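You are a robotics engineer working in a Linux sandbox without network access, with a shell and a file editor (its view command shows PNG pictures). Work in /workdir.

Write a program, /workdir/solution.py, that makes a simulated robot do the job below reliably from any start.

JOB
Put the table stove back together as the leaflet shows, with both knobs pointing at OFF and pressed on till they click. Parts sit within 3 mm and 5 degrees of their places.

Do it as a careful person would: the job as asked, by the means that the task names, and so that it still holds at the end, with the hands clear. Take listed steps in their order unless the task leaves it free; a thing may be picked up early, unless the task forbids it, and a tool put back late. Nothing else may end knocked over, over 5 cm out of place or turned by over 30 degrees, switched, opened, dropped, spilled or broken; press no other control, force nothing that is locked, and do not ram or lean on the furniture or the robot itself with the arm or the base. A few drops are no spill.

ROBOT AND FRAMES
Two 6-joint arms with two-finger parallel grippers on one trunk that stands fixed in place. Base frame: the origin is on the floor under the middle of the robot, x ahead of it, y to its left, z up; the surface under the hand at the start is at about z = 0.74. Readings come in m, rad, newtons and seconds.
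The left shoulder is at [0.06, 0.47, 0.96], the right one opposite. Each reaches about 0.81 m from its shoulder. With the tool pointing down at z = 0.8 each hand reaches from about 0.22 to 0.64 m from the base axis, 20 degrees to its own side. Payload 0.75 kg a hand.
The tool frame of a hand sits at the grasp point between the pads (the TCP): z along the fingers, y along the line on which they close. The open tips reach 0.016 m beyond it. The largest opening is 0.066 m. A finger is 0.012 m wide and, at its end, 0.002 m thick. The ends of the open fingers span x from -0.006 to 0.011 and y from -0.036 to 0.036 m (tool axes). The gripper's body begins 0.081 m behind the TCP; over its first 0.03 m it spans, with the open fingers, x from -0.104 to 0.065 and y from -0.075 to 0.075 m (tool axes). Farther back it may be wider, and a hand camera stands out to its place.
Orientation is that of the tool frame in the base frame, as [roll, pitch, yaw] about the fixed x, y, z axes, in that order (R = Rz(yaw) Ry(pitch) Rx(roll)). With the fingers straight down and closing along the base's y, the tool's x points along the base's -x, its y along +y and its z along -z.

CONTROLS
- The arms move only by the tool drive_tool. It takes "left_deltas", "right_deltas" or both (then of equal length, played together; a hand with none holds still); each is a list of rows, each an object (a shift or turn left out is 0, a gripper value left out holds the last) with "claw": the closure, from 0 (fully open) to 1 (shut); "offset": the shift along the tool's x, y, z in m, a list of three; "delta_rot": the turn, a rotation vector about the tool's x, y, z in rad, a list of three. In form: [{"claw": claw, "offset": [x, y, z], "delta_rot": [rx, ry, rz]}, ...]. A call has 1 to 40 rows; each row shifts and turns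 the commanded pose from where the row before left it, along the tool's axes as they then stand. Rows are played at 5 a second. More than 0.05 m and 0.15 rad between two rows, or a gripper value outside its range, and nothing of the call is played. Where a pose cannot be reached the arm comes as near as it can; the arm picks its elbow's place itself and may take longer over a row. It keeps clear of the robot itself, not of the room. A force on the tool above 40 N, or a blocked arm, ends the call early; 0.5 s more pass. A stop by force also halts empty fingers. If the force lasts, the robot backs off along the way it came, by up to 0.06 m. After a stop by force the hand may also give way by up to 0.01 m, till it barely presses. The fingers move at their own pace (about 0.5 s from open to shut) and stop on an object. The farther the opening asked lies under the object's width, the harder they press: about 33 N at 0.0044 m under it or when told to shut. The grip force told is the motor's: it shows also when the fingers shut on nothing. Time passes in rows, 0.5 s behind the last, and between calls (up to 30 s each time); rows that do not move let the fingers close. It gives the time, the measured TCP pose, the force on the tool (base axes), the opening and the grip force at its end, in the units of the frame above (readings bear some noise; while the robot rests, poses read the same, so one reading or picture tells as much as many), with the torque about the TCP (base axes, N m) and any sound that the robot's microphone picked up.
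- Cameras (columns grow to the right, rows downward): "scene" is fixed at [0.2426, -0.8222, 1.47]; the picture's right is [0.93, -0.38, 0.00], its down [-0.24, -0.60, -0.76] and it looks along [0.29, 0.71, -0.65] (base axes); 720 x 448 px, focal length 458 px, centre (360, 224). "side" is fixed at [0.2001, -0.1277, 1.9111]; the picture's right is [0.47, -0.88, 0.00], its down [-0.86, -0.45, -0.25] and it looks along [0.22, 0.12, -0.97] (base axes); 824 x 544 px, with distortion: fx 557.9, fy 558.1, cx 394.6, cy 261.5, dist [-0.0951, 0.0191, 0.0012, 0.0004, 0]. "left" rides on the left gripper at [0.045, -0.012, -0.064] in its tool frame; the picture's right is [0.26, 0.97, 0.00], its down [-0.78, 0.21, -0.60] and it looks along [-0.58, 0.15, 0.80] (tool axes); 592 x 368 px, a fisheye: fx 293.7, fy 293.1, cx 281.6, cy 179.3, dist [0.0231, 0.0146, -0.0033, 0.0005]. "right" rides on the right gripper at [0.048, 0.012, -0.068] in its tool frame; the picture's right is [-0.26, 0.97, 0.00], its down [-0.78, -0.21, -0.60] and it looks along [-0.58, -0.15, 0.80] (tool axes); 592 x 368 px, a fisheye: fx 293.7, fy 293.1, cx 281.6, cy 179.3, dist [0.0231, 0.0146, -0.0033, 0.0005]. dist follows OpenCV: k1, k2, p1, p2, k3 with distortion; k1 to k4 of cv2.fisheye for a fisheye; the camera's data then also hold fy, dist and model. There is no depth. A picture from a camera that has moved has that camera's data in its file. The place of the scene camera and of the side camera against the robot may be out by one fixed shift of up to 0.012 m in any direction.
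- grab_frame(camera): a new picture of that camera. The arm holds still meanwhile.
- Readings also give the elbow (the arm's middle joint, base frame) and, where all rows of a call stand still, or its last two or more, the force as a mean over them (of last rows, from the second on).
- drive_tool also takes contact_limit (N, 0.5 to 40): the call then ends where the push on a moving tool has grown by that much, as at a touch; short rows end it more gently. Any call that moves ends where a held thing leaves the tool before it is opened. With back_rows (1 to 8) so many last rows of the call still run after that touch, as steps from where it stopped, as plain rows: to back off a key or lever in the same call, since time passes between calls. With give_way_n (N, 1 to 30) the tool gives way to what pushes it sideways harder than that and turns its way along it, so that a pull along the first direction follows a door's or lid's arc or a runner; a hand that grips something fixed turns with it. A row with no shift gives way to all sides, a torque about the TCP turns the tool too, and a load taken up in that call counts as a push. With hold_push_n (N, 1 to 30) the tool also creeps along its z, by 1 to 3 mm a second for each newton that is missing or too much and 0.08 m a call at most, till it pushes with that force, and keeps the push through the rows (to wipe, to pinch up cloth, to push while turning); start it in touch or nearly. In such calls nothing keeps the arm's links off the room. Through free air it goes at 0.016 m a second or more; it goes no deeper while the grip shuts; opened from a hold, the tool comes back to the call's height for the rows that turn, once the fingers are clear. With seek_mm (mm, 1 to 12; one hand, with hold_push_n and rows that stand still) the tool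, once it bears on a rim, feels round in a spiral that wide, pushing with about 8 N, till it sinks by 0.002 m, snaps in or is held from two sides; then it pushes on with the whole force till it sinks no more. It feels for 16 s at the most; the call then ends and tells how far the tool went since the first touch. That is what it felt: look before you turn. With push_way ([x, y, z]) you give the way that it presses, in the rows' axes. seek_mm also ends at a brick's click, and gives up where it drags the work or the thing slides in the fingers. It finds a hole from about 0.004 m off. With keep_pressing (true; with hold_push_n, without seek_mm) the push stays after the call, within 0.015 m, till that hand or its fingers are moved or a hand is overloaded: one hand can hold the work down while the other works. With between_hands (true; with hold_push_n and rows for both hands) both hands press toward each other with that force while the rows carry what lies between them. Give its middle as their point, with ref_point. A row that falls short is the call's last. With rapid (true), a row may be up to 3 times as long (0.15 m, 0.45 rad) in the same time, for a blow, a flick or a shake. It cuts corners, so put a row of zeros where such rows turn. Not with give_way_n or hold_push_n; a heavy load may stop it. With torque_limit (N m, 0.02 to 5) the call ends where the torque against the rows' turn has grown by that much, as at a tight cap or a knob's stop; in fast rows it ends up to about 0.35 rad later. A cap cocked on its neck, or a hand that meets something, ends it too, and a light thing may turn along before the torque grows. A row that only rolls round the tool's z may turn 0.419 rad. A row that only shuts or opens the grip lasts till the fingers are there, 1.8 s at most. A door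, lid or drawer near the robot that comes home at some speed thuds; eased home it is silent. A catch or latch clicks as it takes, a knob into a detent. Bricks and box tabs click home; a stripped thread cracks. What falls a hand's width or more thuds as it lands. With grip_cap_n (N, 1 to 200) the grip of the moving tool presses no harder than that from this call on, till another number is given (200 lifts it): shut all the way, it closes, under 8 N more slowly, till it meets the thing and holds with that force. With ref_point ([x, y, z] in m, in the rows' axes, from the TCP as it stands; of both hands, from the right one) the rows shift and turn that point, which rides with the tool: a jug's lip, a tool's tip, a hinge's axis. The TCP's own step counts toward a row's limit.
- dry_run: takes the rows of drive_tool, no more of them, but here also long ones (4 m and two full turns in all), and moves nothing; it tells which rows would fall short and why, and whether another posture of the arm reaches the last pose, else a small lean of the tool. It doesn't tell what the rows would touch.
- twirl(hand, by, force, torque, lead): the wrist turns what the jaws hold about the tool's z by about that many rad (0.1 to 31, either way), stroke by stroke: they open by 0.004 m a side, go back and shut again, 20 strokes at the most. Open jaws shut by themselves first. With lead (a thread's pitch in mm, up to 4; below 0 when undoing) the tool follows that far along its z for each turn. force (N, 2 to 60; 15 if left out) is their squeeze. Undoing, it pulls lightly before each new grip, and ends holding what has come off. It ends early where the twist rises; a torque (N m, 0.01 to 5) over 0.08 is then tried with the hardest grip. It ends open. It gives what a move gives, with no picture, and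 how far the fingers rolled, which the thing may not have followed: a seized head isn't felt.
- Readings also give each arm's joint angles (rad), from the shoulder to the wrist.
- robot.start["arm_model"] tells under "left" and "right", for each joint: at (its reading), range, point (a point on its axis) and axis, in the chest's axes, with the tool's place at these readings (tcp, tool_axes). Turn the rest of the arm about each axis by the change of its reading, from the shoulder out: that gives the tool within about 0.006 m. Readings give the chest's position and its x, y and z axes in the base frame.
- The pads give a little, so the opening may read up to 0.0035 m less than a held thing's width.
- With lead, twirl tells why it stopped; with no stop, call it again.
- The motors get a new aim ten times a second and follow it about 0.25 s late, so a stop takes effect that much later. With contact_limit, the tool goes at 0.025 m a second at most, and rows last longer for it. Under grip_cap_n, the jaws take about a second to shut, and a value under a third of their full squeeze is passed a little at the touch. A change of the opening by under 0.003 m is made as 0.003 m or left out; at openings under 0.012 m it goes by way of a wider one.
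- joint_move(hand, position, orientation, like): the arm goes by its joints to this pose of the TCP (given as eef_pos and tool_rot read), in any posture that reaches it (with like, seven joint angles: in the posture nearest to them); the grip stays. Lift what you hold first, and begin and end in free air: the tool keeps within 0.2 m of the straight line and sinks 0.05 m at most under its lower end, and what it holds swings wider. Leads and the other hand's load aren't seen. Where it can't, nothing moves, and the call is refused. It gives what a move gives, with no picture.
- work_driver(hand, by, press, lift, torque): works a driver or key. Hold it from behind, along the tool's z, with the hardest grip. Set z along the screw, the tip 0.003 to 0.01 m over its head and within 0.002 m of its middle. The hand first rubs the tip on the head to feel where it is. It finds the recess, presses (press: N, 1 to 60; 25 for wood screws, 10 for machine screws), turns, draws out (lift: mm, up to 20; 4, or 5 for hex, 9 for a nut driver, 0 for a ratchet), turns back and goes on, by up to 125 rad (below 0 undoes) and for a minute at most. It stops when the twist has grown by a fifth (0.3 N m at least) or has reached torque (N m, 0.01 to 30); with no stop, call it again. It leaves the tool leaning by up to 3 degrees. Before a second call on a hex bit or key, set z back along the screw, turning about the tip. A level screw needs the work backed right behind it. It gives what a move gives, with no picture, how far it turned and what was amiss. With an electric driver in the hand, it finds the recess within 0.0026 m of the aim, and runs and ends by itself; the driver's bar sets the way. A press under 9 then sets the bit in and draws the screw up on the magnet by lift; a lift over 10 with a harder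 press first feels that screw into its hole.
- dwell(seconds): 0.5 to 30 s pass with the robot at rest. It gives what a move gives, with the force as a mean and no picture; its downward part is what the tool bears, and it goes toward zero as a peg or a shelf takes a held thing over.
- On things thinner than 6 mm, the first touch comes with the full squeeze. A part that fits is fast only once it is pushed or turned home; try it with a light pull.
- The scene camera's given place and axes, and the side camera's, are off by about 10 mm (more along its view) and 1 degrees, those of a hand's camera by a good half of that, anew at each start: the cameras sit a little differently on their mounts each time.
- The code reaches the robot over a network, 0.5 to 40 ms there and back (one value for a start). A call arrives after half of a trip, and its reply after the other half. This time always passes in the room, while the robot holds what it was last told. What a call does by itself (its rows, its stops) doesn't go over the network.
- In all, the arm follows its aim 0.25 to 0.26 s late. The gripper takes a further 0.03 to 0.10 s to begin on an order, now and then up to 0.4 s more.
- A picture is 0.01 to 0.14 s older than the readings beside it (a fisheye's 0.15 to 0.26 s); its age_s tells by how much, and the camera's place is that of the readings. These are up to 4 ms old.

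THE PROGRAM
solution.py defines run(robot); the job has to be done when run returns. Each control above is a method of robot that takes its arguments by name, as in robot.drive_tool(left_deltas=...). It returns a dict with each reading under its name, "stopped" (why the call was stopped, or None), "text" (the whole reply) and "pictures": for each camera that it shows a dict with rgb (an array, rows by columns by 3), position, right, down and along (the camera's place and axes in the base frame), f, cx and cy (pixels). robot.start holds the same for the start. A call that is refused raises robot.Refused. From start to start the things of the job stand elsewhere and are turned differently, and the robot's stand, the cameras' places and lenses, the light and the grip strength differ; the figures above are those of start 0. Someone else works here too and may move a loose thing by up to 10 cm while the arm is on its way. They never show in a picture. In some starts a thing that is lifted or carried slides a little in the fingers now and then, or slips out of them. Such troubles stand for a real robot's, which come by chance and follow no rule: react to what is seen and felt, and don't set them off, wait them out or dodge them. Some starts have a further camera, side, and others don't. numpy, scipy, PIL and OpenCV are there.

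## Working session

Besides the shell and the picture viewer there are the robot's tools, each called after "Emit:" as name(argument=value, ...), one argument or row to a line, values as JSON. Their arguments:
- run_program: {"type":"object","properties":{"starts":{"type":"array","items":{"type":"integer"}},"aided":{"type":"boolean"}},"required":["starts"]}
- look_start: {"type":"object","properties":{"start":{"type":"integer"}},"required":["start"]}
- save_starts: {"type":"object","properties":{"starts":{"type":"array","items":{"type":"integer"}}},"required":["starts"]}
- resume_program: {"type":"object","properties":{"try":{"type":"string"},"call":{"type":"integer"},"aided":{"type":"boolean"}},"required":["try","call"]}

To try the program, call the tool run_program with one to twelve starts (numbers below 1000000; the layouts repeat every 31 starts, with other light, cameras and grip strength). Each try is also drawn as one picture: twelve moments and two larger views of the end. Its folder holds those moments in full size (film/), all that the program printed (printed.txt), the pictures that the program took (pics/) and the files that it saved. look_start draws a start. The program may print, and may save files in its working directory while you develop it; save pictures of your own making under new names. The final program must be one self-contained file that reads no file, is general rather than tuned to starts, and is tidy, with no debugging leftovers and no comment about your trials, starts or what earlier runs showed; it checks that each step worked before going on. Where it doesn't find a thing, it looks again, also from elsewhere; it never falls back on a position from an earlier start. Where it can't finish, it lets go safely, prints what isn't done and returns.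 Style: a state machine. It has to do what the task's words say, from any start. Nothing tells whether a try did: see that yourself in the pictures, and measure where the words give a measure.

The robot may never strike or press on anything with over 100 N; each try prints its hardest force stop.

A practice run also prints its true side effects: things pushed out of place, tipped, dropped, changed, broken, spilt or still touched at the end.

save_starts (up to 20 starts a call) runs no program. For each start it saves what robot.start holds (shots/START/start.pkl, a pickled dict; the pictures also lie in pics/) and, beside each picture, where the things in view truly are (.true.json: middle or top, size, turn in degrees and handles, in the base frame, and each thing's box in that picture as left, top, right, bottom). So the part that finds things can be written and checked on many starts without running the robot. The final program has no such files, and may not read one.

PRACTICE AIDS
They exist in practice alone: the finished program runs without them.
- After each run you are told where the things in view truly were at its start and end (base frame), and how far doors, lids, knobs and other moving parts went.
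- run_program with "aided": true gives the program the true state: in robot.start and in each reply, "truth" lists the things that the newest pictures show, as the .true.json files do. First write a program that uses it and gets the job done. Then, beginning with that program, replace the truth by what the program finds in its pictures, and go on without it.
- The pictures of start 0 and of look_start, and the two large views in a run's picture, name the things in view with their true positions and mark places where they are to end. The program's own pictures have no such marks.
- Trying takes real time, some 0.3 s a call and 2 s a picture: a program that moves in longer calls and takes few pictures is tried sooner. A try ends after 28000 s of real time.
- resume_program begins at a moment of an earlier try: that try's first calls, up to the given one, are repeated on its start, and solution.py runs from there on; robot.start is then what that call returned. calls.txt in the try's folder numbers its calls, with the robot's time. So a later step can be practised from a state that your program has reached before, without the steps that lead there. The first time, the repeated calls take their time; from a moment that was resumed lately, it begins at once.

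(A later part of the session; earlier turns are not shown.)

Emit:
run_program(
  starts=[136,137,138,139,140,141,142,143,144,145,146,147],
)

```text
start 136: the program ran to its end; ended at 811 s after 530 calls; force stops 0; side effects: none; picture: runs/045_start136/film.png
truly, at the start (base frame, m): table stove middle [0.56, 0.0, 0.782], turned -90.0 degrees; drip bowl middle [0.445, 0.376, 0.757], turned -88.0 degrees; pan support middle [0.704, 0.411, 0.766], turned 47.0 degrees; small burner middle [0.381, 0.194, 0.768], turned 92.0 degrees; small burner cap middle [0.376, 0.105, 0.755], turned 163.0 degrees; drip bowl middle [0.364, -0.346, 0.757], turned 106.0 degrees; pan support middle [0.598, -0.365, 0.767], turned -45.0 degrees; large burner middle [0.365, -0.2, 0.768], turned 22.0 degrees; large burner cap middle [0.365, -0.09, 0.755], turned -90.0 degrees; stove knob middle [0.365, 0.031, 0.762], turned -125.0 degrees; stove knob middle [0.365, -0.031, 0.762], turned -55.0 degrees; narrow white board middle [0.365, 0.0, 0.744], turned -90.0 degrees; long grey board middle [0.51, -0.365, 0.744], turned -90.0 degrees; long white board middle [0.545, 0.379, 0.744], turned -88.0 degrees
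truly, at the end (base frame, m): table stove middle [0.56, 0.0, 0.782], turned -90.0 degrees; drip bowl middle [0.585, 0.123, 0.8], turned -96.0 degrees; pan support middle [0.586, 0.122, 0.827], turned 45.0 degrees; small burner middle [0.586, 0.122, 0.805], turned 62.0 degrees; small burner cap middle [0.586, 0.122, 0.826], turned 137.0 degrees; drip bowl middle [0.585, -0.121, 0.8], turned 72.0 degrees; pan support middle [0.585, -0.121, 0.827], turned -45.0 degrees; large burner middle [0.586, -0.122, 0.805], turned 51.0 degrees; large burner cap middle [0.586, -0.123, 0.826], turned -107.0 degrees; stove knob middle [0.464, 0.033, 0.824], turned -90.0 degrees; stove knob middle [0.464, -0.033, 0.824], turned -90.0 degrees; white cake box right front ear middle [0.411, 0.65, 0.741], turned to -0.0 degrees (shut 90.0, open 0.0); long grey board middle [0.51, -0.365, 0.744], turned -90.0 degrees; long white board middle [0.545, 0.379, 0.744], turned -88.0 degrees; white cake box right side middle [0.518, 0.65, 0.741], turned to -0.0 degrees (shut 90.0, open 0.0); white cake box inner wall middle [0.358, 0.76, 0.741], turned to -0.0 degrees (shut 90.0, open 0.0)
truly, parts that move: white cake box right side turns from 90 (shut) to 0 (open) degrees: -0 at the start, -0 to -0 on the way, -0 at the end; white cake box right front ear turns from 90 (shut) to 0 (open) degrees: -0 at the start, -0 to -0 on the way, -0 at the end; white cake box inner wall turns from 90 (shut) to 0 (open) degrees: -0 at the start, -0 to -0 on the way, -0 at the end; white cake box right back ear turns from 90 (shut) to 0 (open) degrees: 0 at the start, 0 to 0 on the way, 0 at the end; white cake box wall top turns from 90 (shut) to 0 (open) degrees: -0 at the start, -0 to -0 on the way,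 -0 at the end; white cake box right lid wing turns from 90 (shut) to 0 (open) degrees: 0 at the start, 0 to 0 on the way, 0 at the end; white cake box back wall turns from 90 (shut) to 0 (open) degrees: 0 at the start, 0 to 0 on the way, 0 at the end
left small cap: stopped in row 5 (left hand): the held thing left the tool; the commanded pose is now the measured one

start 137: the program ran to its end; ended at 860 s after 569 calls; force stops 0; side effects: none; picture: runs/045_start137/film.png
truly, at the start (base frame, m): table stove middle [0.56, 0.0, 0.782], turned -90.0 degrees; drip bowl middle [0.402, 0.391, 0.757], turned -83.0 degrees; pan support middle [0.607, 0.478, 0.767], turned -78.0 degrees; small burner middle [0.358, 0.215, 0.768], turned -6.0 degrees; small burner cap middle [0.355, 0.096, 0.755], turned -91.0 degrees; drip bowl middle [0.371, -0.377, 0.757], turned 97.0 degrees; pan support middle [0.598, -0.365, 0.767], turned -45.0 degrees; large burner middle [0.338, -0.187, 0.768], turned 170.0 degrees; large burner cap middle [0.353, -0.084, 0.755], turned -91.0 degrees; stove knob middle [0.354, 0.037, 0.762], turned -126.0 degrees; stove knob middle [0.354, -0.025, 0.762], turned -56.0 degrees; narrow white board middle [0.354, 0.006, 0.744], turned -91.0 degrees; long grey board middle [0.51, -0.365, 0.744], turned -90.0 degrees; long white board middle [0.501, 0.404, 0.744], turned -83.0 degrees
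truly, at the end (base frame, m): table stove middle [0.56, 0.0, 0.782], turned -90.0 degrees; drip bowl middle [0.586, 0.121, 0.8], turned -35.0 degrees; pan support middle [0.586, 0.122, 0.827], turned -135.0 degrees; small burner middle [0.586, 0.122, 0.805], turned -36.0 degrees; small burner cap middle [0.585, 0.122, 0.826], turned -51.0 degrees; drip bowl middle [0.586, -0.121, 0.8], turned 65.0 degrees; pan support middle [0.586, -0.123, 0.827], turned -44.0 degrees; large burner middle [0.586, -0.122, 0.805], turned -170.0 degrees; large burner cap middle [0.586, -0.121, 0.826], turned -120.0 degrees; stove knob middle [0.464, 0.033, 0.824], turned -91.0 degrees; stove knob middle [0.464, -0.033, 0.824], turned -89.0 degrees; long white board middle [0.501, 0.404, 0.744], turned -83.0 degrees; white cake box right front ear middle [0.411, 0.649, 0.741], turned to -0.0 degrees (shut 90.0, open 0.0); long grey board middle [0.51, -0.365, 0.744], turned -90.0 degrees; white cake box right side middle [0.518, 0.649, 0.741], turned to -0.0 degrees (shut 90.0, open 0.0); white cake box inner wall middle [0.358, 0.76, 0.741], turned to -0.0 degrees (shut 90.0, open 0.0)
truly, parts that move: white cake box right side turns from 90 (shut) to 0 (open) degrees: -0 at the start, -0 to -0 on the way, -0 at the end; white cake box right back ear turns from 90 (shut) to 0 (open) degrees: 0 at the start, 0 to 0 on the way, 0 at the end; white cake box right front ear turns from 90 (shut) to 0 (open) degrees: -0 at the start, -0 to -0 on the way, -0 at the end; white cake box inner wall turns from 90 (shut) to 0 (open) degrees: -0 at the start, -0 to -0 on the way, -0 at the end; white cake box front wall turns from 90 (shut) to 0 (open) degrees: -0 at the start, -0 to -0 on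 the way, -0 at the end; white cake box right lid wing turns from 90 (shut) to 0 (open) degrees: 0 at the start, 0 to 0 on the way, 0 at the end

start 138: the program ran to its end; ended at 805 s after 527 calls; force stops 0; side effects: none; picture: runs/045_start138/film.png
truly, at the start (base frame, m): table stove middle [0.56, 0.0, 0.782], turned -90.0 degrees; drip bowl middle [0.407, 0.466, 0.757], turned -77.0 degrees; pan support middle [0.687, 0.432, 0.765], turned -146.0 degrees; small burner middle [0.32, 0.227, 0.76], turned -83.0 degrees; small burner cap middle [0.333, 0.138, 0.755], turned -143.0 degrees; drip bowl middle [0.41, -0.365, 0.757], turned -90.0 degrees; pan support middle [0.598, -0.365, 0.767], turned -45.0 degrees; large burner middle [0.352, -0.246, 0.766], turned -161.0 degrees; large burner cap middle [0.365, -0.09, 0.755], turned -90.0 degrees; stove knob middle [0.365, 0.031, 0.762], turned -125.0 degrees; stove knob middle [0.365, -0.031, 0.762], turned -55.0 degrees; narrow white board middle [0.365, 0.0, 0.744], turned -90.0 degrees; long grey board middle [0.51, -0.365, 0.744], turned -90.0 degrees
truly, at the end (base frame, m): table stove middle [0.56, 0.0, 0.782], turned -90.0 degrees; drip bowl middle [0.586, 0.122, 0.8], turned 18.0 degrees; pan support middle [0.586, 0.122, 0.827], turned 135.0 degrees; small burner middle [0.586, 0.122, 0.805], turned 46.0 degrees; small burner cap middle [0.585, 0.122, 0.826], turned -173.0 degrees; drip bowl middle [0.586, -0.123, 0.8], turned -117.0 degrees; pan support middle [0.585, -0.122, 0.827], turned -45.0 degrees; large burner middle [0.585, -0.122, 0.805], turned -4.0 degrees; large burner cap middle [0.585, -0.122, 0.826], turned -99.0 degrees; stove knob middle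 [0.464, 0.033, 0.824], turned -91.0 degrees; stove knob middle [0.464, -0.033, 0.824], turned -90.0 degrees; white cake box right front ear middle [0.411, 0.649, 0.741], turned to -0.0 degrees (shut 90.0, open 0.0); long grey board middle [0.51, -0.365, 0.744], turned -90.0 degrees; long white board middle [0.536, 0.383, 0.744], turned -88.0 degrees; white cake box right side middle [0.518, 0.649, 0.741], turned to -0.0 degrees (shut 90.0, open 0.0); white cake box inner wall middle [0.358, 0.76, 0.741], turned to -0.0 degrees (shut 90.0, open 0.0)
truly, parts that move: white cake box right side turns from 90 (shut) to 0 (open) degrees: -0 at the start, -0 to -0 on the way, -0 at the end; white cake box right back ear turns from 90 (shut) to 0 (open) degrees: 0 at the start, 0 to 0 on the way, 0 at the end; white cake box right front ear turns from 90 (shut) to 0 (open) degrees: -0 at the start, -0 to -0 on the way, -0 at the end; white cake box inner wall turns from 90 (shut) to 0 (open) degrees: -0 at the start, -0 to -0 on the way, -0 at the end; white cake box right lid wing turns from 90 (shut) to 0 (open) degrees: 0 at the start, 0 to 0 on the way, 0 at the end

start 139: the program ran to its end; ended at 793 s after 528 calls; force stops 0; side effects: none; picture: runs/045_start139/film.png
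truly, at the start (base frame, m): table stove middle [0.61, 0.05, 0.782], turned -90.0 degrees; drip bowl middle [0.463, 0.431, 0.757], turned -81.0 degrees; pan support middle [0.648, 0.462, 0.767], turned -36.0 degrees; small burner middle [0.355, 0.292, 0.76], turned -160.0 degrees; small burner cap middle [0.414, 0.134, 0.755], turned -89.0 degrees; drip bowl middle [0.46, -0.315, 0.757], turned -90.0 degrees; pan support middle [0.648, -0.315, 0.767], turned -45.0 degrees; large burner middle [0.406, -0.141, 0.768], turned 119.0 degrees; large burner cap middle [0.417, -0.046, 0.755], turned -89.0 degrees; stove knob middle [0.415, 0.075, 0.762], turned -124.0 degrees; stove knob middle [0.416, 0.013, 0.762], turned -54.0 degrees; narrow white board middle [0.415, 0.044, 0.744], turned -89.0 degrees
truly, at the end (base frame, m): table stove middle [0.61, 0.05, 0.782], turned -90.0 degrees; drip bowl middle [0.637, 0.171, 0.8], turned -45.0 degrees; pan support middle [0.635, 0.173, 0.827], turned -44.0 degrees; small burner middle [0.636, 0.172, 0.805], turned 134.0 degrees; small burner cap middle [0.636, 0.172, 0.826], turned 180.0 degrees; drip bowl middle [0.635, -0.072, 0.8], turned -56.0 degrees; pan support middle [0.636, -0.072, 0.827], turned -45.0 degrees; large burner middle [0.636, -0.072, 0.805], turned -162.0 degrees; large burner cap middle [0.636, -0.072, 0.826], turned -79.0 degrees; stove knob middle [0.514, 0.083, 0.824], turned -91.0 degrees; stove knob middle [0.514, 0.017, 0.824], turned -90.0 degrees; long white board middle [0.561, 0.447, 0.744], turned -81.0 degrees; white cake box right front ear middle [0.461, 0.699, 0.741], turned to -0.0 degrees (shut 90.0, open 0.0); long grey board middle [0.56, -0.315, 0.744], turned -90.0 degrees
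truly, parts that move: white cake box right side turns from 90 (shut) to 0 (open) degrees: -0 at the start, -0 to -0 on the way, -0 at the end; white cake box right back ear turns from 90 (shut) to 0 (open) degrees: 0 at the start, 0 to 0 on the way, 0 at the end; white cake box right front ear turns from 90 (shut) to 0 (open) degrees: -0 at the start, -0 to -0 on the way, -0 at the end; white cake box inner wall turns from 90 (shut) to 0 (open) degrees: -0 at the start, -0 to -0 on the way, -0 at the end; white cake box wall top turns from 90 (shut) to 0 (open) degrees: -0 at the start, -0 to -0 on the way, -0 at the end; white cake box right lid wing turns from 90 (shut) to 0 (open) degrees: 0 at the start, 0 to 0 on the way, 0 at the end; white cake box front wall turns from 90 (shut) to 0 (open) degrees: -0 at the start, -0 to -0 on the way, -0 at the end

start 140: the program ran to its end; ended at 1271 s after 836 calls; force stops 0; side effects: stove cap large on the floor; picture: runs/045_start140/film.png
truly, at the start (base frame, m): table stove middle [0.51, 0.06, 0.782], turned -90.0 degrees; drip bowl middle [0.337, 0.441, 0.757], turned 164.0 degrees; pan support middle [0.609, 0.478, 0.766], turned 175.0 degrees; small burner middle [0.313, 0.259, 0.768], turned -153.0 degrees; small burner cap middle [0.293, 0.182, 0.755], turned 28.0 degrees; drip bowl middle [0.343, -0.296, 0.757], turned -91.0 degrees; pan support middle [0.53, -0.283, 0.767], turned -92.0 degrees; large burner middle [0.296, -0.135, 0.768], turned -35.0 degrees; large burner cap middle [0.309, -0.034, 0.755], turned -89.0 degrees; stove knob middle [0.307, 0.087, 0.762], turned -124.0 degrees; stove knob middle [0.308, 0.025, 0.762], turned -54.0 degrees; narrow white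 board middle [0.307, 0.056, 0.744], turned -89.0 degrees; long white board middle [0.482, 0.426, 0.744], turned -93.0 degrees; long grey board middle [0.443, -0.298, 0.744], turned -91.0 degrees
truly, at the end (base frame, m): table stove middle [0.51, 0.06, 0.782], turned -90.0 degrees; drip bowl middle [0.535, 0.182, 0.8], turned -95.0 degrees; pan support middle [0.609, 0.478, 0.766], turned 175.0 degrees; small burner middle [0.536, 0.182, 0.805], turned -114.0 degrees; small burner cap middle [0.536, 0.182, 0.826], turned 74.0 degrees; drip bowl middle [0.537, -0.063, 0.8], turned 152.0 degrees; pan support middle [0.53, -0.283, 0.767], turned -92.0 degrees; large burner middle [0.536, -0.062, 0.805], turned 4.0 degrees; large burner cap middle [0.99, 0.25, 0.029], turned 23.0 degrees; stove knob middle [0.307, 0.087, 0.762], turned -124.0 degrees; stove knob middle [0.308, 0.025, 0.762], turned -54.0 degrees; long white board middle [0.482, 0.426, 0.744], turned -93.0 degrees; long grey board middle [0.443, -0.298, 0.744], turned -91.0 degrees; white cake box right front ear middle [0.361, 0.699, 0.741], turned to -0.0 degrees (shut 90.0, open 0.0); folded orange t-shirt middle [0.605, -0.525, 0.771], turned -89.0 degrees; white cake box right side middle [0.468, 0.699, 0.741], turned to -0.0 degrees (shut 90.0, open 0.0)
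truly, parts that move: white cake box right side turns from 90 (shut) to 0 (open) degrees: -0 at the start, -0 to -0 on the way, -0 at the end; white cake box right back ear turns from 90 (shut) to 0 (open) degrees: 0 at the start, 0 to 0 on the way, 0 at the end; white cake box right front ear turns from 90 (shut) to 0 (open) degrees: -0 at the start, -0 to -0 on the way, -0 at the end; white cake box inner wall turns from 90 (shut) to 0 (open) degrees: -0 at the start, -0 to -0 on the way, -0 at the end
right large cap: stopped in row 5 (right hand): the held thing left the tool; the commanded pose is now the measured one
not done: the right large cap is not in its place
not done: the left pan support is not in its place
not done: the right pan support is not in its place
not done: the left knob is not in its place
not done: the right knob is not in its place

start 141: the program ran to its end; ended at 803 s after 533 calls; force stops 0; side effects: none; picture: runs/045_start141/film.png
truly, at the start (base frame, m): table stove middle [0.556, -0.048, 0.782], turned -91.0 degrees; drip bowl middle [0.389, 0.34, 0.757], turned -74.0 degrees; pan support middle [0.647, 0.364, 0.767], turned -69.0 degrees; small burner middle [0.311, 0.17, 0.764], turned 24.0 degrees; small burner cap middle [0.373, 0.055, 0.755], turned 99.0 degrees; drip bowl middle [0.41, -0.415, 0.757], turned -90.0 degrees; pan support middle [0.598, -0.415, 0.767], turned -45.0 degrees; large burner middle [0.333, -0.22, 0.768], turned -14.0 degrees; large burner cap middle [0.365, -0.14, 0.755], turned -90.0 degrees; stove knob middle [0.365, -0.019, 0.762], turned -125.0 degrees; stove knob middle [0.365, -0.081, 0.762], turned -55.0 degrees; narrow white board middle [0.365, -0.05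, 0.744], turned -90.0 degrees
truly, at the end (base frame, m): table stove middle [0.556, -0.048, 0.782], turned -91.0 degrees; drip bowl middle [0.583, 0.073, 0.8], turned 33.0 degrees; pan support middle [0.583, 0.073, 0.827], turned -136.0 degrees; small burner middle [0.584, 0.074, 0.805], turned 131.0 degrees; small burner cap middle [0.585, 0.075, 0.826], turned 78.0 degrees; drip bowl middle [0.58, -0.169, 0.8], turned -116.0 degrees; pan support middle [0.579, -0.171, 0.827], turned -46.0 degrees; large burner middle [0.58, -0.17, 0.805], turned -56.0 degrees; large burner cap middle [0.58, -0.17, 0.826], turned -102.0 degrees; stove knob middle [0.461, -0.013, 0.824], turned -92.0 degrees; stove knob middle [0.46, -0.079, 0.824], turned -91.0 degrees; white cake box right front ear middle [0.411, 0.599, 0.741], turned to -0.0 degrees (shut 90.0, open 0.0); long grey board middle [0.51, -0.415, 0.744], turned -90.0 degrees; white cake box inner wall middle [0.358, 0.71, 0.741], turned to -0.0 degrees (shut 90.0, open 0.0); white cake box right side middle [0.518, 0.599, 0.741], turned to -0.0 degrees (shut 90.0, open 0.0); white cake box wall top middle [0.385, 0.71, 0.741], turned to -0.0 degrees (shut 90.0, open 0.0)
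truly, parts that move: white cake box right side turns from 90 (shut) to 0 (open) degrees: -0 at the start, -0 to -0 on the way, -0 at the end; white cake box right back ear turns from 90 (shut) to 0 (open) degrees: 0 at the start, 0 to 0 on the way, 0 at the end; white cake box right front ear turns from 90 (shut) to 0 (open) degrees: -0 at the start, -0 to -0 on the way, -0 at the end; white cake box inner wall turns from 90 (shut) to 0 (open) degrees: -0 at the start, -0 to -0 on the way, -0 at the end; white cake box wall top turns from 90 (shut) to 0 (open) degrees: -0 at the start, -0 to -0 on the way, -0 at the end; white cake box right lid wing turns from 90 (shut) to 0 (open) degrees: 0 at the start, 0 to 0 on the way, 0 at the end

start 142: the program ran to its end; ended at 909 s after 612 calls; force stops 0; side effects: none; picture: runs/045_start142/film.png
truly, at the start (base frame, m): table stove middle [0.61, -0.05, 0.782], turned -90.0 degrees; drip bowl middle [0.442, 0.383, 0.757], turned 134.0 degrees; pan support middle [0.72, 0.423, 0.765], turned -84.0 degrees; small burner middle [0.378, 0.155, 0.768], turned 159.0 degrees; small burner cap middle [0.394, 0.046, 0.755], turned -91.0 degrees; drip bowl middle [0.416, -0.503, 0.757], turned -94.0 degrees; pan support middle [0.648, -0.415, 0.767], turned -45.0 degrees; large burner middle [0.39, -0.28, 0.76], turned 64.0 degrees; large burner cap middle [0.392, -0.134, 0.755], turned -91.0 degrees; stove knob middle [0.393, -0.013, 0.762], turned -126.0 degrees; stove knob middle [0.393, -0.075, 0.762], turned -56.0 degrees; narrow white board middle [0.393, -0.044, 0.744], turned -91.0 degrees; long white board middle [0.575, 0.353, 0.744], turned -91.0 degrees
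truly, at the end (base frame, m): table stove middle [0.61, -0.05, 0.782], turned -90.0 degrees; drip bowl middle [0.635, 0.073, 0.8], turned -4.0 degrees; pan support middle [0.634, 0.072, 0.827], turned -135.0 degrees; small burner middle [0.636, 0.072, 0.805], turned 59.0 degrees; small burner cap middle [0.636, 0.072, 0.826], turned -39.0 degrees; drip bowl middle [0.636, -0.171, 0.8], turned 164.0 degrees; pan support middle [0.636, -0.172, 0.827], turned -45.0 degrees; large burner middle [0.637, -0.172, 0.805], turned -36.0 degrees; large burner cap middle [0.637, -0.172, 0.826], turned -140.0 degrees; stove knob middle [0.514, -0.017, 0.824], turned -89.0 degrees; stove knob middle [0.514, -0.083, 0.824], turned -90.0 degrees; white cake box right front ear middle [0.461, 0.599, 0.741], turned to -0.0 degrees (shut 90.0, open 0.0); long grey board middle [0.56, -0.415, 0.744], turned -90.0 degrees; white cake box inner wall middle [0.408, 0.71, 0.741], turned to -0.0 degrees (shut 90.0, open 0.0); white cake box wall top middle [0.435, 0.71, 0.741], turned to -0.0 degrees (shut 90.0, open 0.0); white cake box front wall middle [0.463, 0.71, 0.741], turned to -0.0 degrees (shut 90.0, open 0.0)
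truly, parts that move: white cake box right side turns from 90 (shut) to 0 (open) degrees: -0 at the start, -0 to -0 on the way, -0 at the end; white cake box right back ear turns from 90 (shut) to 0 (open) degrees: 0 at the start, 0 to 0 on the way, 0 at the end; white cake box right front ear turns from 90 (shut) to 0 (open) degrees: -0 at the start, -0 to -0 on the way, -0 at the end; white cake box inner wall turns from 90 (shut) to 0 (open) degrees: -0 at the start, -0 to -0 on the way, -0 at the end; white cake box wall top turns from 90 (shut) to 0 (open) degrees: -0 at the start, -0 to -0 on the way, -0 at the end; white cake box front wall turns from 90 (shut) to 0 (open) degrees: -0 at the start, -0 to -0 on the way, -0 at the end; white cake box right lid wing turns from 90 (shut) to 0 (open) degrees: 0 at the start, 0 to 0 on the way, 0 at the end
left pan support: stopped in row 5 (left hand): the held thing left the tool; the commanded pose is now the measured one

start 143: the program ran to its end; ended at 830 s after 550 calls; force stops 0; side effects: none; picture: runs/045_start143/film.png
truly, at the start (base frame, m): table stove middle [0.56, 0.0, 0.782], turned -90.0 degrees; drip bowl middle [0.419, 0.432, 0.757], turned 107.0 degrees; pan support middle [0.644, 0.419, 0.766], turned -98.0 degrees; small burner middle [0.358, 0.166, 0.768], turned -89.0 degrees; small burner cap middle [0.36, 0.086, 0.755], turned -89.0 degrees; drip bowl middle [0.41, -0.365, 0.757], turned -90.0 degrees; pan support middle [0.598, -0.365, 0.767], turned -45.0 degrees; large burner middle [0.325, -0.236, 0.76], turned -116.0 degrees; large burner cap middle [0.349, -0.153, 0.755], turned -169.0 degrees; stove knob middle [0.361, 0.027, 0.762], turned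 -124.0 degrees; stove knob middle [0.363, -0.035, 0.762], turned -54.0 degrees; narrow white board middle [0.362, -0.004, 0.744], turned -89.0 degrees; long grey board middle [0.51, -0.365, 0.744], turned -90.0 degrees; long white board middle [0.504, 0.365, 0.744], turned -86.0 degrees
truly, at the end (base frame, m): table stove middle [0.56, 0.0, 0.782], turned -90.0 degrees; drip bowl middle [0.585, 0.122, 0.8], turned 26.0 degrees; pan support middle [0.585, 0.121, 0.827], turned -135.0 degrees; small burner middle [0.586, 0.122, 0.805], turned -107.0 degrees; small burner cap middle [0.586, 0.122, 0.826], turned -71.0 degrees; drip bowl middle [0.586, -0.123, 0.8], turned -115.0 degrees; pan support middle [0.585, -0.122, 0.827], turned -45.0 degrees; large burner middle [0.586, -0.122, 0.805], turned -9.0 degrees; large burner cap middle [0.586, -0.122, 0.826], turned -139.0 degrees; stove knob middle [0.464, 0.033, 0.824], turned -91.0 degrees; stove knob middle [0.464, -0.033, 0.824], turned -89.0 degrees; white cake box right front ear middle [0.411, 0.649, 0.741], turned to -0.0 degrees (shut 90.0, open 0.0); long grey board middle [0.51, -0.365, 0.744], turned -90.0 degrees; long white board middle [0.504, 0.365, 0.744], turned -86.0 degrees; white cake box right side middle [0.518, 0.649, 0.741], turned to -0.0 degrees (shut 90.0, open 0.0); white cake box inner wall middle [0.358, 0.76, 0.741], turned to -0.0 degrees (shut 90.0, open 0.0)
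truly, parts that move: white cake box right side turns from 90 (shut) to 0 (open) degrees: -0 at the start, -0 to -0 on the way, -0 at the end; white cake box right back ear turns from 90 (shut) to 0 (open) degrees: 0 at the start, 0 to 0 on the way, 0 at the end; white cake box right front ear turns from 90 (shut) to 0 (open) degrees: -0 at the start, -0 to -0 on the way, -0 at the end; white cake box inner wall turns from 90 (shut) to 0 (open) degrees: -0 at the start, -0 to -0 on the way, -0 at the end; white cake box right lid wing turns from 90 (shut) to 0 (open) degrees: 0 at the start, 0 to 0 on the way, 0 at the end

start 144: the program ran to its end; ended at 786 s after 525 calls; force stops 0; side effects: none; picture: runs/045_start144/film.png
truly, at the start (base frame, m): table stove middle [0.56, -0.1, 0.782], turned -90.0 degrees; drip bowl middle [0.418, 0.277, 0.757], turned -76.0 degrees; pan support middle [0.666, 0.384, 0.765], turned -152.0 degrees; small burner middle [0.385, 0.149, 0.764], turned 4.0 degrees; small burner cap middle [0.358, -0.009, 0.755], turned -91.0 degrees; drip bowl middle [0.359, -0.53, 0.757], turned -77.0 degrees; pan support middle [0.561, -0.442, 0.767], turned 92.0 degrees; large burner middle [0.364, -0.327, 0.76], turned 79.0 degrees; large burner cap middle [0.354, -0.189, 0.755], turned -91.0 degrees; stove knob middle [0.357, -0.068, 0.762], turned -126.0 degrees; stove knob middle [0.355, -0.13, 0.762], turned -56.0 degrees; narrow white board middle [0.356, -0.099, 0.744], turned -91.0 degrees; long white board middle [0.515, 0.301, 0.744], turned -76.0 degrees; long grey board middle [0.51, -0.465, 0.744], turned -90.0 degrees
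truly, at the end (base frame, m): table stove middle [0.56, -0.1, 0.782], turned -90.0 degrees; drip bowl middle [0.586, 0.021, 0.8], turned 15.0 degrees; pan support middle [0.585, 0.022, 0.827], turned 135.0 degrees; small burner middle [0.586, 0.022, 0.805], turned 37.0 degrees; small burner cap middle [0.586, 0.023, 0.826], turned -101.0 degrees; drip bowl middle [0.586, -0.222, 0.8], turned -153.0 degrees; pan support middle [0.585, -0.222, 0.827], turned 135.0 degrees; large burner middle [0.587, -0.222, 0.805], turned 57.0 degrees; large burner cap middle [0.586, -0.222, 0.826], turned -131.0 degrees; stove knob middle [0.464, -0.067, 0.824], turned -90.0 degrees; stove knob middle [0.464, -0.133, 0.824], turned -90.0 degrees; white cake box right front ear middle [0.411, 0.549, 0.741], turned to -0.0 degrees (shut 90.0, open 0.0); white cake box inner wall middle [0.358, 0.66, 0.741], turned to -0.0 degrees (shut 90.0, open 0.0); long grey board middle [0.51, -0.465, 0.744], turned -90.0 degrees; white cake box wall top middle [0.385, 0.66, 0.741], turned to -0.0 degrees (shut 90.0, open 0.0); white cake box front wall middle [0.413, 0.66, 0.741], turned to -0.0 degrees (shut 90.0, open 0.0)
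truly, parts that move: white cake box right side turns from 90 (shut) to 0 (open) degrees: -0 at the start, -0 to -0 on the way, -0 at the end; white cake box right back ear turns from 90 (shut) to 0 (open) degrees: 0 at the start, 0 to 0 on the way, 0 at the end; white cake box right front ear turns from 90 (shut) to 0 (open) degrees: -0 at the start, -0 to -0 on the way, -0 at the end; white cake box inner wall turns from 90 (shut) to 0 (open) degrees: -0 at the start, -0 to -0 on the way, -0 at the end; white cake box wall top turns from 90 (shut) to 0 (open) degrees: -0 at the start, -0 to -0 on the way, -0 at the end; white cake box front wall turns from 90 (shut) to 0 (open) degrees: -0 at the start, -0 to -0 on the way, -0 at the end; white cake box right lid wing turns from 90 (shut) to 0 (open) degrees: 0 at the start, 0 to 0 on the way, 0 at the end

start 145: the program ran to its end; ended at 807 s after 543 calls; force stops 0; side effects: none; picture: runs/045_start145/film.png
truly, at the start (base frame, m): table stove middle [0.56, 0.0, 0.782], turned -90.0 degrees; drip bowl middle [0.458, 0.364, 0.757], turned -85.0 degrees; pan support middle [0.677, 0.435, 0.765], turned 129.0 degrees; small burner middle [0.335, 0.236, 0.76], turned 128.0 degrees; small burner cap middle [0.363, 0.097, 0.755], turned -89.0 degrees; drip bowl middle [0.41, -0.365, 0.757], turned -90.0 degrees; pan support middle [0.598, -0.365, 0.767], turned -45.0 degrees; large burner middle [0.331, -0.176, 0.768], turned 2.0 degrees; large burner cap middle [0.366, -0.083, 0.755], turned -89.0 degrees; stove knob middle [0.364, 0.038, 0.762], turned -124.0 degrees; stove knob middle [0.365, -0.024, 0.762], turned -54.0 degrees; narrow white board middle [0.365, 0.007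, 0.744], turned -89.0 degrees; long grey board middle [0.51, -0.365, 0.744], turned -90.0 degrees; long white board middle [0.527, 0.373, 0.744], turned -87.0 degrees
truly, at the end (base frame, m): table stove middle [0.56, 0.0, 0.782], turned -90.0 degrees; drip bowl middle [0.585, 0.123, 0.8], turned -55.0 degrees; pan support middle [0.586, 0.123, 0.827], turned 45.0 degrees; small burner middle [0.586, 0.123, 0.805], turned -170.0 degrees; small burner cap middle [0.585, 0.123, 0.826], turned -80.0 degrees; drip bowl middle [0.586, -0.122, 0.8], turned -115.0 degrees; pan support middle [0.585, -0.121, 0.827], turned -45.0 degrees; large burner middle [0.586, -0.121, 0.805], turned 31.0 degrees; large burner cap middle [0.586, -0.122, 0.826], turned -100.0 degrees; stove knob middle [0.464, 0.033, 0.824], turned -90.0 degrees; stove knob middle [0.464, -0.033, 0.824], turned -90.0 degrees; white cake box right front ear middle [0.411, 0.65, 0.741], turned to -0.0 degrees (shut 90.0, open 0.0); long grey board middle [0.51, -0.365, 0.744], turned -90.0 degrees; long white board middle [0.527, 0.373, 0.744], turned -87.0 degrees; white cake box right side middle [0.518, 0.65, 0.741], turned to -0.0 degrees (shut 90.0, open 0.0); white cake box inner wall middle [0.358, 0.76, 0.741], turned to -0.0 degrees (shut 90.0, open 0.0)
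truly, parts that move: white cake box right side turns from 90 (shut) to 0 (open) degrees: -0 at the start, -0 to -0 on the way, -0 at the end; white cake box right back ear turns from 90 (shut) to 0 (open) degrees: 0 at the start, 0 to 0 on the way, 0 at the end; white cake box right front ear turns from 90 (shut) to 0 (open) degrees: -0 at the start, -0 to -0 on the way, -0 at the end; white cake box inner wall turns from 90 (shut) to 0 (open) degrees: -0 at the start, -0 to -0 on the way, -0 at the end; white cake box right lid wing turns from 90 (shut) to 0 (open) degrees: 0 at the start, 0 to 0 on the way, 0 at the end

start 146: the program ran to its end; ended at 895 s after 558 calls; force stops 0; side effects: none; picture: runs/045_start146/film.png
truly, at the start (base frame, m): table stove middle [0.51, 0.1, 0.782], turned -90.0 degrees; drip bowl middle [0.383, 0.531, 0.757], turned -36.0 degrees; pan support middle [0.598, 0.545, 0.766], turned -92.0 degrees; small burner middle [0.314, 0.291, 0.768], turned -119.0 degrees; small burner cap middle [0.304, 0.191, 0.755], turned -88.0 degrees; drip bowl middle [0.328, -0.333, 0.757], turned -145.0 degrees; pan support middle [0.59, -0.242, 0.767], turned 93.0 degrees; large burner middle [0.317, -0.143, 0.765], turned -53.0 degrees; large burner cap middle [0.311, 0.011, 0.755], turned -88.0 degrees; stove knob middle [0.306, 0.132, 0.762], turned -123.0 degrees; stove knob middle [0.309, 0.07, 0.762], turned -53.0 degrees; narrow white board middle [0.307, 0.101, 0.744], turned -88.0 degrees; long grey board middle [0.466, -0.258, 0.744], turned -90.0 degrees; long white board middle [0.478, 0.476, 0.744], turned -92.0 degrees
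truly, at the end (base frame, m): table stove middle [0.51, 0.1, 0.782], turned -90.0 degrees; drip bowl middle [0.536, 0.222, 0.8], turned -125.0 degrees; pan support middle [0.6, 0.544, 0.766], turned -91.0 degrees; small burner middle [0.536, 0.222, 0.805], turned -157.0 degrees; small burner cap middle [0.536, 0.222, 0.826], turned 102.0 degrees; drip bowl middle [0.536, -0.021, 0.8], turned 97.0 degrees; pan support middle [0.591, -0.242, 0.767], turned 93.0 degrees; large burner middle [0.536, -0.022, 0.805], turned 58.0 degrees; large burner cap middle [0.491, -0.013, 0.811], turned -109.0 degrees; stove knob middle [0.306, 0.132, 0.762], turned -123.0 degrees; stove knob middle [0.309, 0.07, 0.762], turned -53.0 degrees; long white board middle [0.482, 0.472, 0.744], turned -90.0 degrees; long grey board middle [0.467, -0.258, 0.744], turned -90.0 degrees; folded orange t-shirt middle [0.605, -0.475, 0.771], turned -89.0 degrees; white cake box right front ear middle [0.361, 0.749, 0.741], turned to -0.0 degrees (shut 90.0, open 0.0); folded grey t-shirt middle [0.615, -0.471, 0.75], turned -91.0 degrees
truly, parts that move: white cake box right side turns from 90 (shut) to 0 (open) degrees: -0 at the start, -0 to -0 on the way, -0 at the end; white cake box right back ear turns from 90 (shut) to 0 (open) degrees: 0 at the start, 0 to 0 on the way, 0 at the end; white cake box right front ear turns from 90 (shut) to 0 (open) degrees: -0 at the start, -0 to -0 on the way, -0 at the end; white cake box right lid wing turns from 90 (shut) to 0 (open) degrees: 0 at the start, 0 to 0 on the way, 0 at the end
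right large cap: stopped in row 11 (right hand): the held thing left the tool; the commanded pose is now the measured one
not done: the right large cap is not in its place
not done: the left pan support is not in its place
not done: the right pan support is not in its place
not done: the left knob is not in its place
not done: the right knob is not in its place

start 147: the program ran to its end; ended at 905 s after 589 calls; force stops 0; side effects: none; picture: runs/045_start147/film.png
truly, at the start (base frame, m): table stove middle [0.56, 0.05, 0.782], turned -90.0 degrees; drip bowl middle [0.38, 0.441, 0.757], turned -179.0 degrees; pan support middle [0.681, 0.473, 0.766], turned 156.0 degrees; small burner middle [0.307, 0.238, 0.764], turned 87.0 degrees; small burner cap middle [0.342, 0.154, 0.755], turned -13.0 degrees; drip bowl middle [0.41, -0.315, 0.757], turned -90.0 degrees; pan support middle [0.598, -0.315, 0.767], turned -45.0 degrees; large burner middle [0.363, -0.192, 0.765], turned -116.0 degrees; large burner cap middle [0.365, -0.04, 0.755], turned -90.0 degrees; stove knob middle [0.365, 0.081, 0.762], turned -125.0 degrees; stove knob middle [0.365, 0.019, 0.762], turned -55.0 degrees; narrow white board middle [0.365, 0.05, 0.744], turned -90.0 degrees; long white board middle [0.52, 0.453, 0.744], turned -94.0 degrees; long grey board middle [0.51, -0.315, 0.744], turned -90.0 degrees
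truly, at the end (base frame, m): table stove middle [0.56, 0.05, 0.782], turned -90.0 degrees; drip bowl middle [0.585, 0.171, 0.8], turned -78.0 degrees; pan support middle [0.586, 0.172, 0.827], turned 135.0 degrees; small burner middle [0.586, 0.172, 0.805], turned -133.0 degrees; small burner cap middle [0.586, 0.172, 0.826], turned 7.0 degrees; drip bowl middle [0.585, -0.072, 0.8], turned -35.0 degrees; pan support middle [0.586, -0.072, 0.827], turned -45.0 degrees; large burner middle [0.586, -0.071, 0.805], turned 23.0 degrees; large burner cap middle [0.587, -0.071, 0.826], turned -80.0 degrees; stove knob middle [0.464, 0.083, 0.824], turned -89.0 degrees; stove knob middle [0.464, 0.017, 0.824], turned -89.0 degrees; long white board middle [0.52, 0.453, 0.744], turned -94.0 degrees; long grey board middle [0.51, -0.315, 0.744], turned -90.0 degrees; white cake box right front ear middle [0.411, 0.699, 0.741], turned to -0.0 degrees (shut 90.0, open 0.0); white cake box right side middle [0.518, 0.699, 0.741], turned to -0.0 degrees (shut 90.0, open 0.0); folded orange t-shirt middle [0.655, -0.525, 0.771], turned -89.0 degrees
truly, parts that move: white cake box right side turns from 90 (shut) to 0 (open) degrees: -0 at the start, -0 to -0 on the way, -0 at the end; white cake box right back ear turns from 90 (shut) to 0 (open) degrees: 0 at the start, 0 to 0 on the way, 0 at the end; white cake box right front ear turns from 90 (shut) to 0 (open) degrees: -0 at the start, -0 to -0 on the way, -0 at the end; white cake box inner wall turns from 90 (shut) to 0 (open) degrees: -0 at the start, -0 to -0 on the way, -0 at the end; white cake box right lid wing turns from 90 (shut) to 0 (open) degrees: 0 at the start, 0 to 0 on the way, 0 at the end; white cake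 box front wall turns from 90 (shut) to 0 (open) degrees: -0 at the start, -0 to -0 on the way, -0 at the end
```

View /workdir/runs/045_start146/film.png

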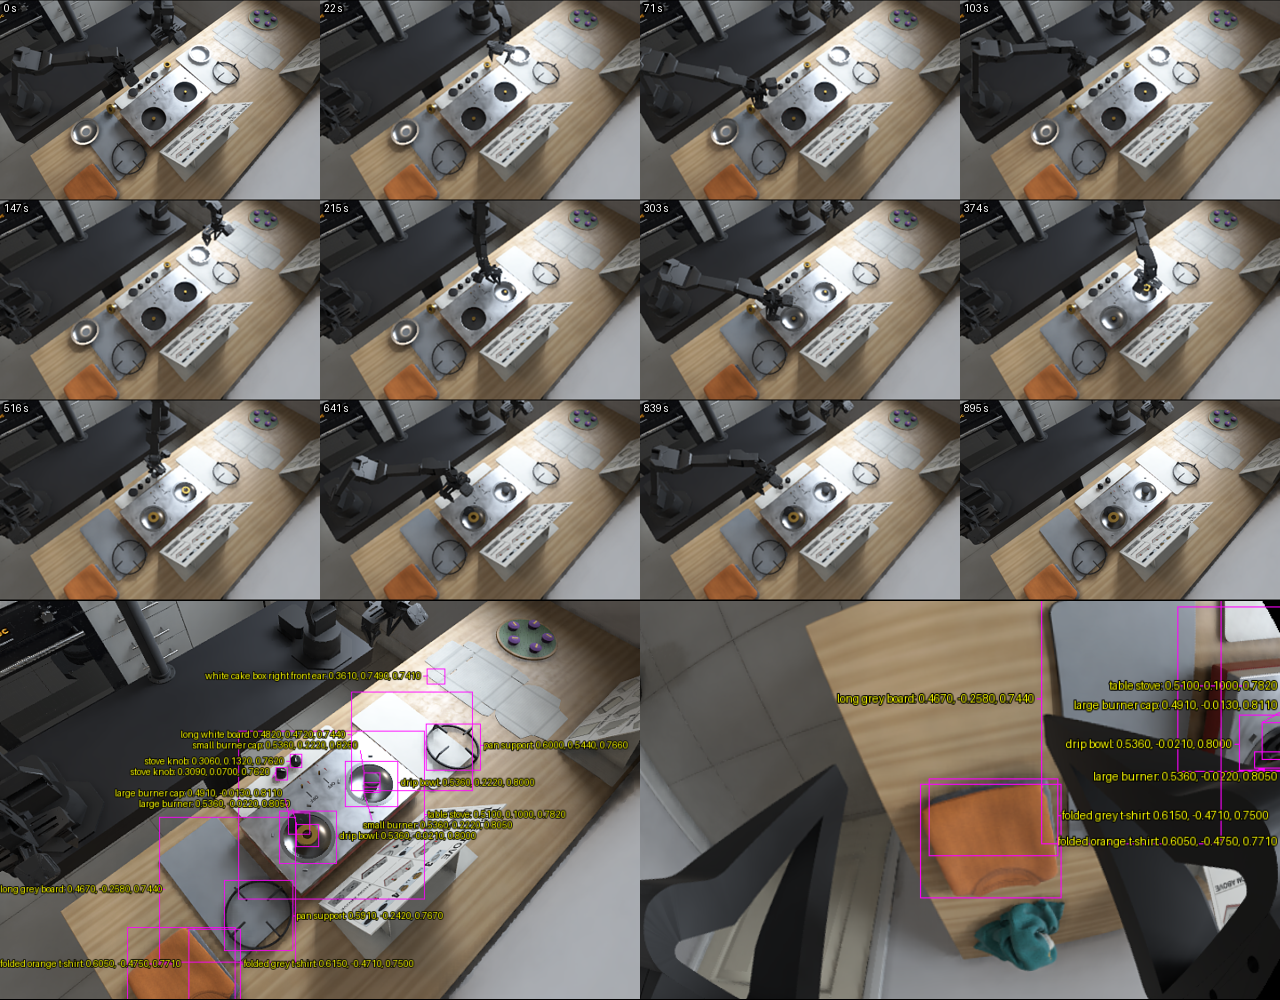

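```bash
cd /workdir/runs; cp -r /workdir/dev/p[0-8]_*.py /tmp/; mkdir -p /workdir/dev/good_045; cp /workdir/dev/p[0-8]_*.py /workdir/solution.py /workdir/dev/good_045/; for s in 140 146; do ls 045_start$s; ls 045_start$s/pics | wc -l; grep -n -i -E 'left the tool|thud' 045_start$s/calls.txt | cut -c1-300; done; head -c 1500 045_start146/calls.txt
```

```text
calls.txt
film
film.png
pics
printed.txt
solution.py
316
calls.txt
film
film.png
pics
printed.txt
solution.py
196
1 5.2 s drive_tool
2 10.1 s drive_tool
3 11.1 s drive_tool
4 12.8 s drive_tool
5 13.7 s drive_tool
6 14.8 s dwell
7 14.8 s grab_frame
8 16.2 s drive_tool
9 19.8 s drive_tool
10 20.7 s drive_tool
11 21.7 s dwell
12 21.8 s grab_frame
13 22.9 s drive_tool
14 28.7 s drive_tool
15 29.7 s drive_tool
16 30.7 s dwell
17 30.7 s grab_frame
18 32.0 s drive_tool
19 39.8 s drive_tool
20 40.7 s drive_tool
21 41.7 s dwell
22 41.7 s grab_frame
23 42.8 s drive_tool
24 49.6 s drive_tool
25 50.5 s drive_tool
26 51.5 s dwell
27 51.5 s grab_frame
28 53.2 s drive_tool
29 56.8 s drive_tool
30 57.7 s drive_tool
31 63.2 s drive_tool
32 64.2 s drive_tool
33 65.2 s dwell
34 65.2 s grab_frame
35 67.6 s drive_tool
36 70.5 s drive_tool
37 71.5 s drive_tool
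38 72.5 s dwell
39 72.5 s grab_frame
40 73.8 s drive_tool
41 78.4 s drive_tool
42 79.3 s drive_tool
43 80.3 s dwell
44 80.3 s grab_frame
45 81.6 s drive_tool
46 88.4 s drive_tool
47 89.3 s drive_tool
48 90.3 s dwell
49 90.4 s grab_frame
50 91.4 s drive_tool
51 97.6 s drive_tool
52 98.5 s drive_tool
53 99.6 s dwell
54 99.6 s grab_frame
55 102.3 s drive_tool
56 103.2 s drive_tool
57 104.2 s dwell
58 104.3 s grab_frame
59 106.8 s drive_tool
60 107.8 s drive_tool
61 108.8 s dwell
62 108.8 s grab_frame
63 111.0 s drive_tool
64 111.9 s drive_tool
65 113.0 s dwell
66 113.0 s grab_frame
67 115.0 s drive_tool
68 115.9 s drive_tool
69 116.9 s dwell
70 116.9 s grab_frame
71 119.3 s drive_tool
72 120.2 s drive_tool
73 121.2 s dwell
74 121.3 s grab_frame
75 124.3 s 
```

```bash
cd /workdir/runs; cat /tmp/v.py; ls 045_start146/pics | grep png | tail -50 | tr '\n' ' '; echo; ls 045_start140/pics | grep png | sed -n '40,60p' | tr '\n' ' '; grep -c grab 045_start146/calls.txt; grep grab 045_start146/calls.txt | tail -40 | tr '\n' ';'
```

```text
import sys; sys.path.insert(0,'/workdir/dev')
from t_lib import *
L=load(sys.argv[1]); ims=[]
for i in map(int,sys.argv[2:]):
    im=cv2.imdecode(L['pics'][i]['pic']['rgb'],1)[...,::-1].copy(); cv2.putText(im,str(i),(5,20),0,.6,(0,255,0),2); ims.append(im)
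    print(i,[ (t['name'],t['centre'],t['tilt'],t['yaw']) for t in L['pics'][i]['truth'] or [] if 'cap' in t['name']])
while len(ims)%2: ims.append(0*ims[0])
cv2.imwrite('/tmp/a.png',np.vstack([np.hstack(ims[i:i+2]) for i in range(0,len(ims),2)]))
351_left.png 359_left.png 365_left.png 384_left.png 389_left.png 393_left.png 401_right.png 410_right.png 419_right.png 423_right.png 428_right.png 432_right.png 438_right.png 442_right.png 447_right.png 451_right.png 455_right.png 459_right.png 464_right.png 468_right.png 472_right.png 479_left.png 483_left.png 488_left.png 492_left.png 496_left.png 500_left.png 504_left.png 511_right.png 516_right.png 521_right.png 525_right.png 530_right.png 534_right.png 538_right.png 543_right.png 547_right.png 551_right.png 556_right.png 561_right.png 565_right.png 571_right.png 575_right.png 580_right.png 584_right.png 588_right.png 592_right.png 596_right.png 600_right.png 605_right.png 
259_left.png 271_left.png 278_left.png 297_left.png 304_right.png 312_right.png 317_right.png 336_right.png 344_left.png 355_left.png 361_left.png 369_left.png 374_left.png 378_left.png 384_left.png 393_left.png 397_left.png 412_left.png 419_right.png 432_right.png 439_right.png 94
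385 626.2 s grab_frame;389 632.5 s grab_frame;394 643.3 s grab_frame;398 649.5 s grab_frame;403 659.3 s grab_frame;407 664.6 s grab_frame;411 669.6 s grab_frame;415 674.3 s grab_frame;419 679.5 s grab_frame;423 685.3 s grab_frame;427 690.2 s grab_frame;434 704.3 s grab_frame;438 709.8 s grab_frame;442 715.3 s grab_frame;446 720.2 s grab_frame;450 725.4 s grab_frame;454 731.2 s grab_frame;458 736.2 s grab_frame;465 749.9 s grab_frame;469 756.0 s grab_frame;474 766.6 s grab_frame;478 772.9 s grab_frame;483 783.0 s grab_frame;487 788.3 s grab_frame;491 793.3 s grab_frame;495 798.0 s grab_frame;499 803.2 s grab_frame;503 808.9 s grab_frame;508 816.9 s grab_frame;513 821.7 s grab_frame;517 827.9 s grab_frame;522 838.6 s grab_frame;526 844.8 s grab_frame;531 855.0 s grab_frame;535 860.5 s grab_frame;539 865.4 s grab_frame;543 870.1 s grab_frame;547 875.3 s grab_frame;551 881.0 s grab_frame;555 886.0 s grab_frame;
```

```bash
cd /workdir/runs; cat > /tmp/w.py <<'E'
import sys,glob,cv2,numpy as np
fs=sorted(glob.glob(f'/workdir/runs/{sys.argv[1]}/pics/*.png')); ims=[]
for i in map(int,sys.argv[2:]):
    im=cv2.imread(fs[i]); cv2.putText(im,f'{i} '+fs[i].split('/')[-1],(5,20),0,.6,(0,255,0),2); ims.append(cv2.resize(im,(592,368)))
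while len(ims)%2: ims.append(0*ims[0])
cv2.imwrite('/tmp/a.png',np.vstack([np.hstack(ims[i:i+2]) for i in range(0,len(ims),2)]))
E
python /tmp/w.py 045_start146 54 55 56 57 58 59 65 66; ls 045_start146/pics/*.png | sed -n '52,70p' | xargs -n1 basename | tr '\n' ' '; sed -n '368,392p' 045_start146/calls.txt | tr '\n' ';'
```

```text
384_left.png 389_left.png 393_left.png 401_right.png 410_right.png 419_right.png 423_right.png 428_right.png 432_right.png 438_right.png 442_right.png 447_right.png 451_right.png 455_right.png 459_right.png 464_right.png 468_right.png 472_right.png 479_left.png 368 597.2 s grab_frame;369 598.8 s drive_tool;370 601.4 s drive_tool;371 603.6 s drive_tool;372 604.7 s drive_tool;373 607.1 s drive_tool;374 608.1 s drive_tool;375 609.1 s dwell;376 609.1 s grab_frame;377 613.3 s drive_tool;378 614.3 s drive_tool;379 615.3 s dwell;380 615.3 s grab_frame;381 620.0 s drive_tool;382 624.3 s drive_tool;383 625.2 s drive_tool;384 626.2 s dwell;385 626.2 s grab_frame;386 630.5 s drive_tool;387 631.4 s drive_tool;388 632.4 s dwell;389 632.5 s grab_frame;390 637.1 s drive_tool;391 641.3 s drive_tool;392 642.2 s drive_tool;
```

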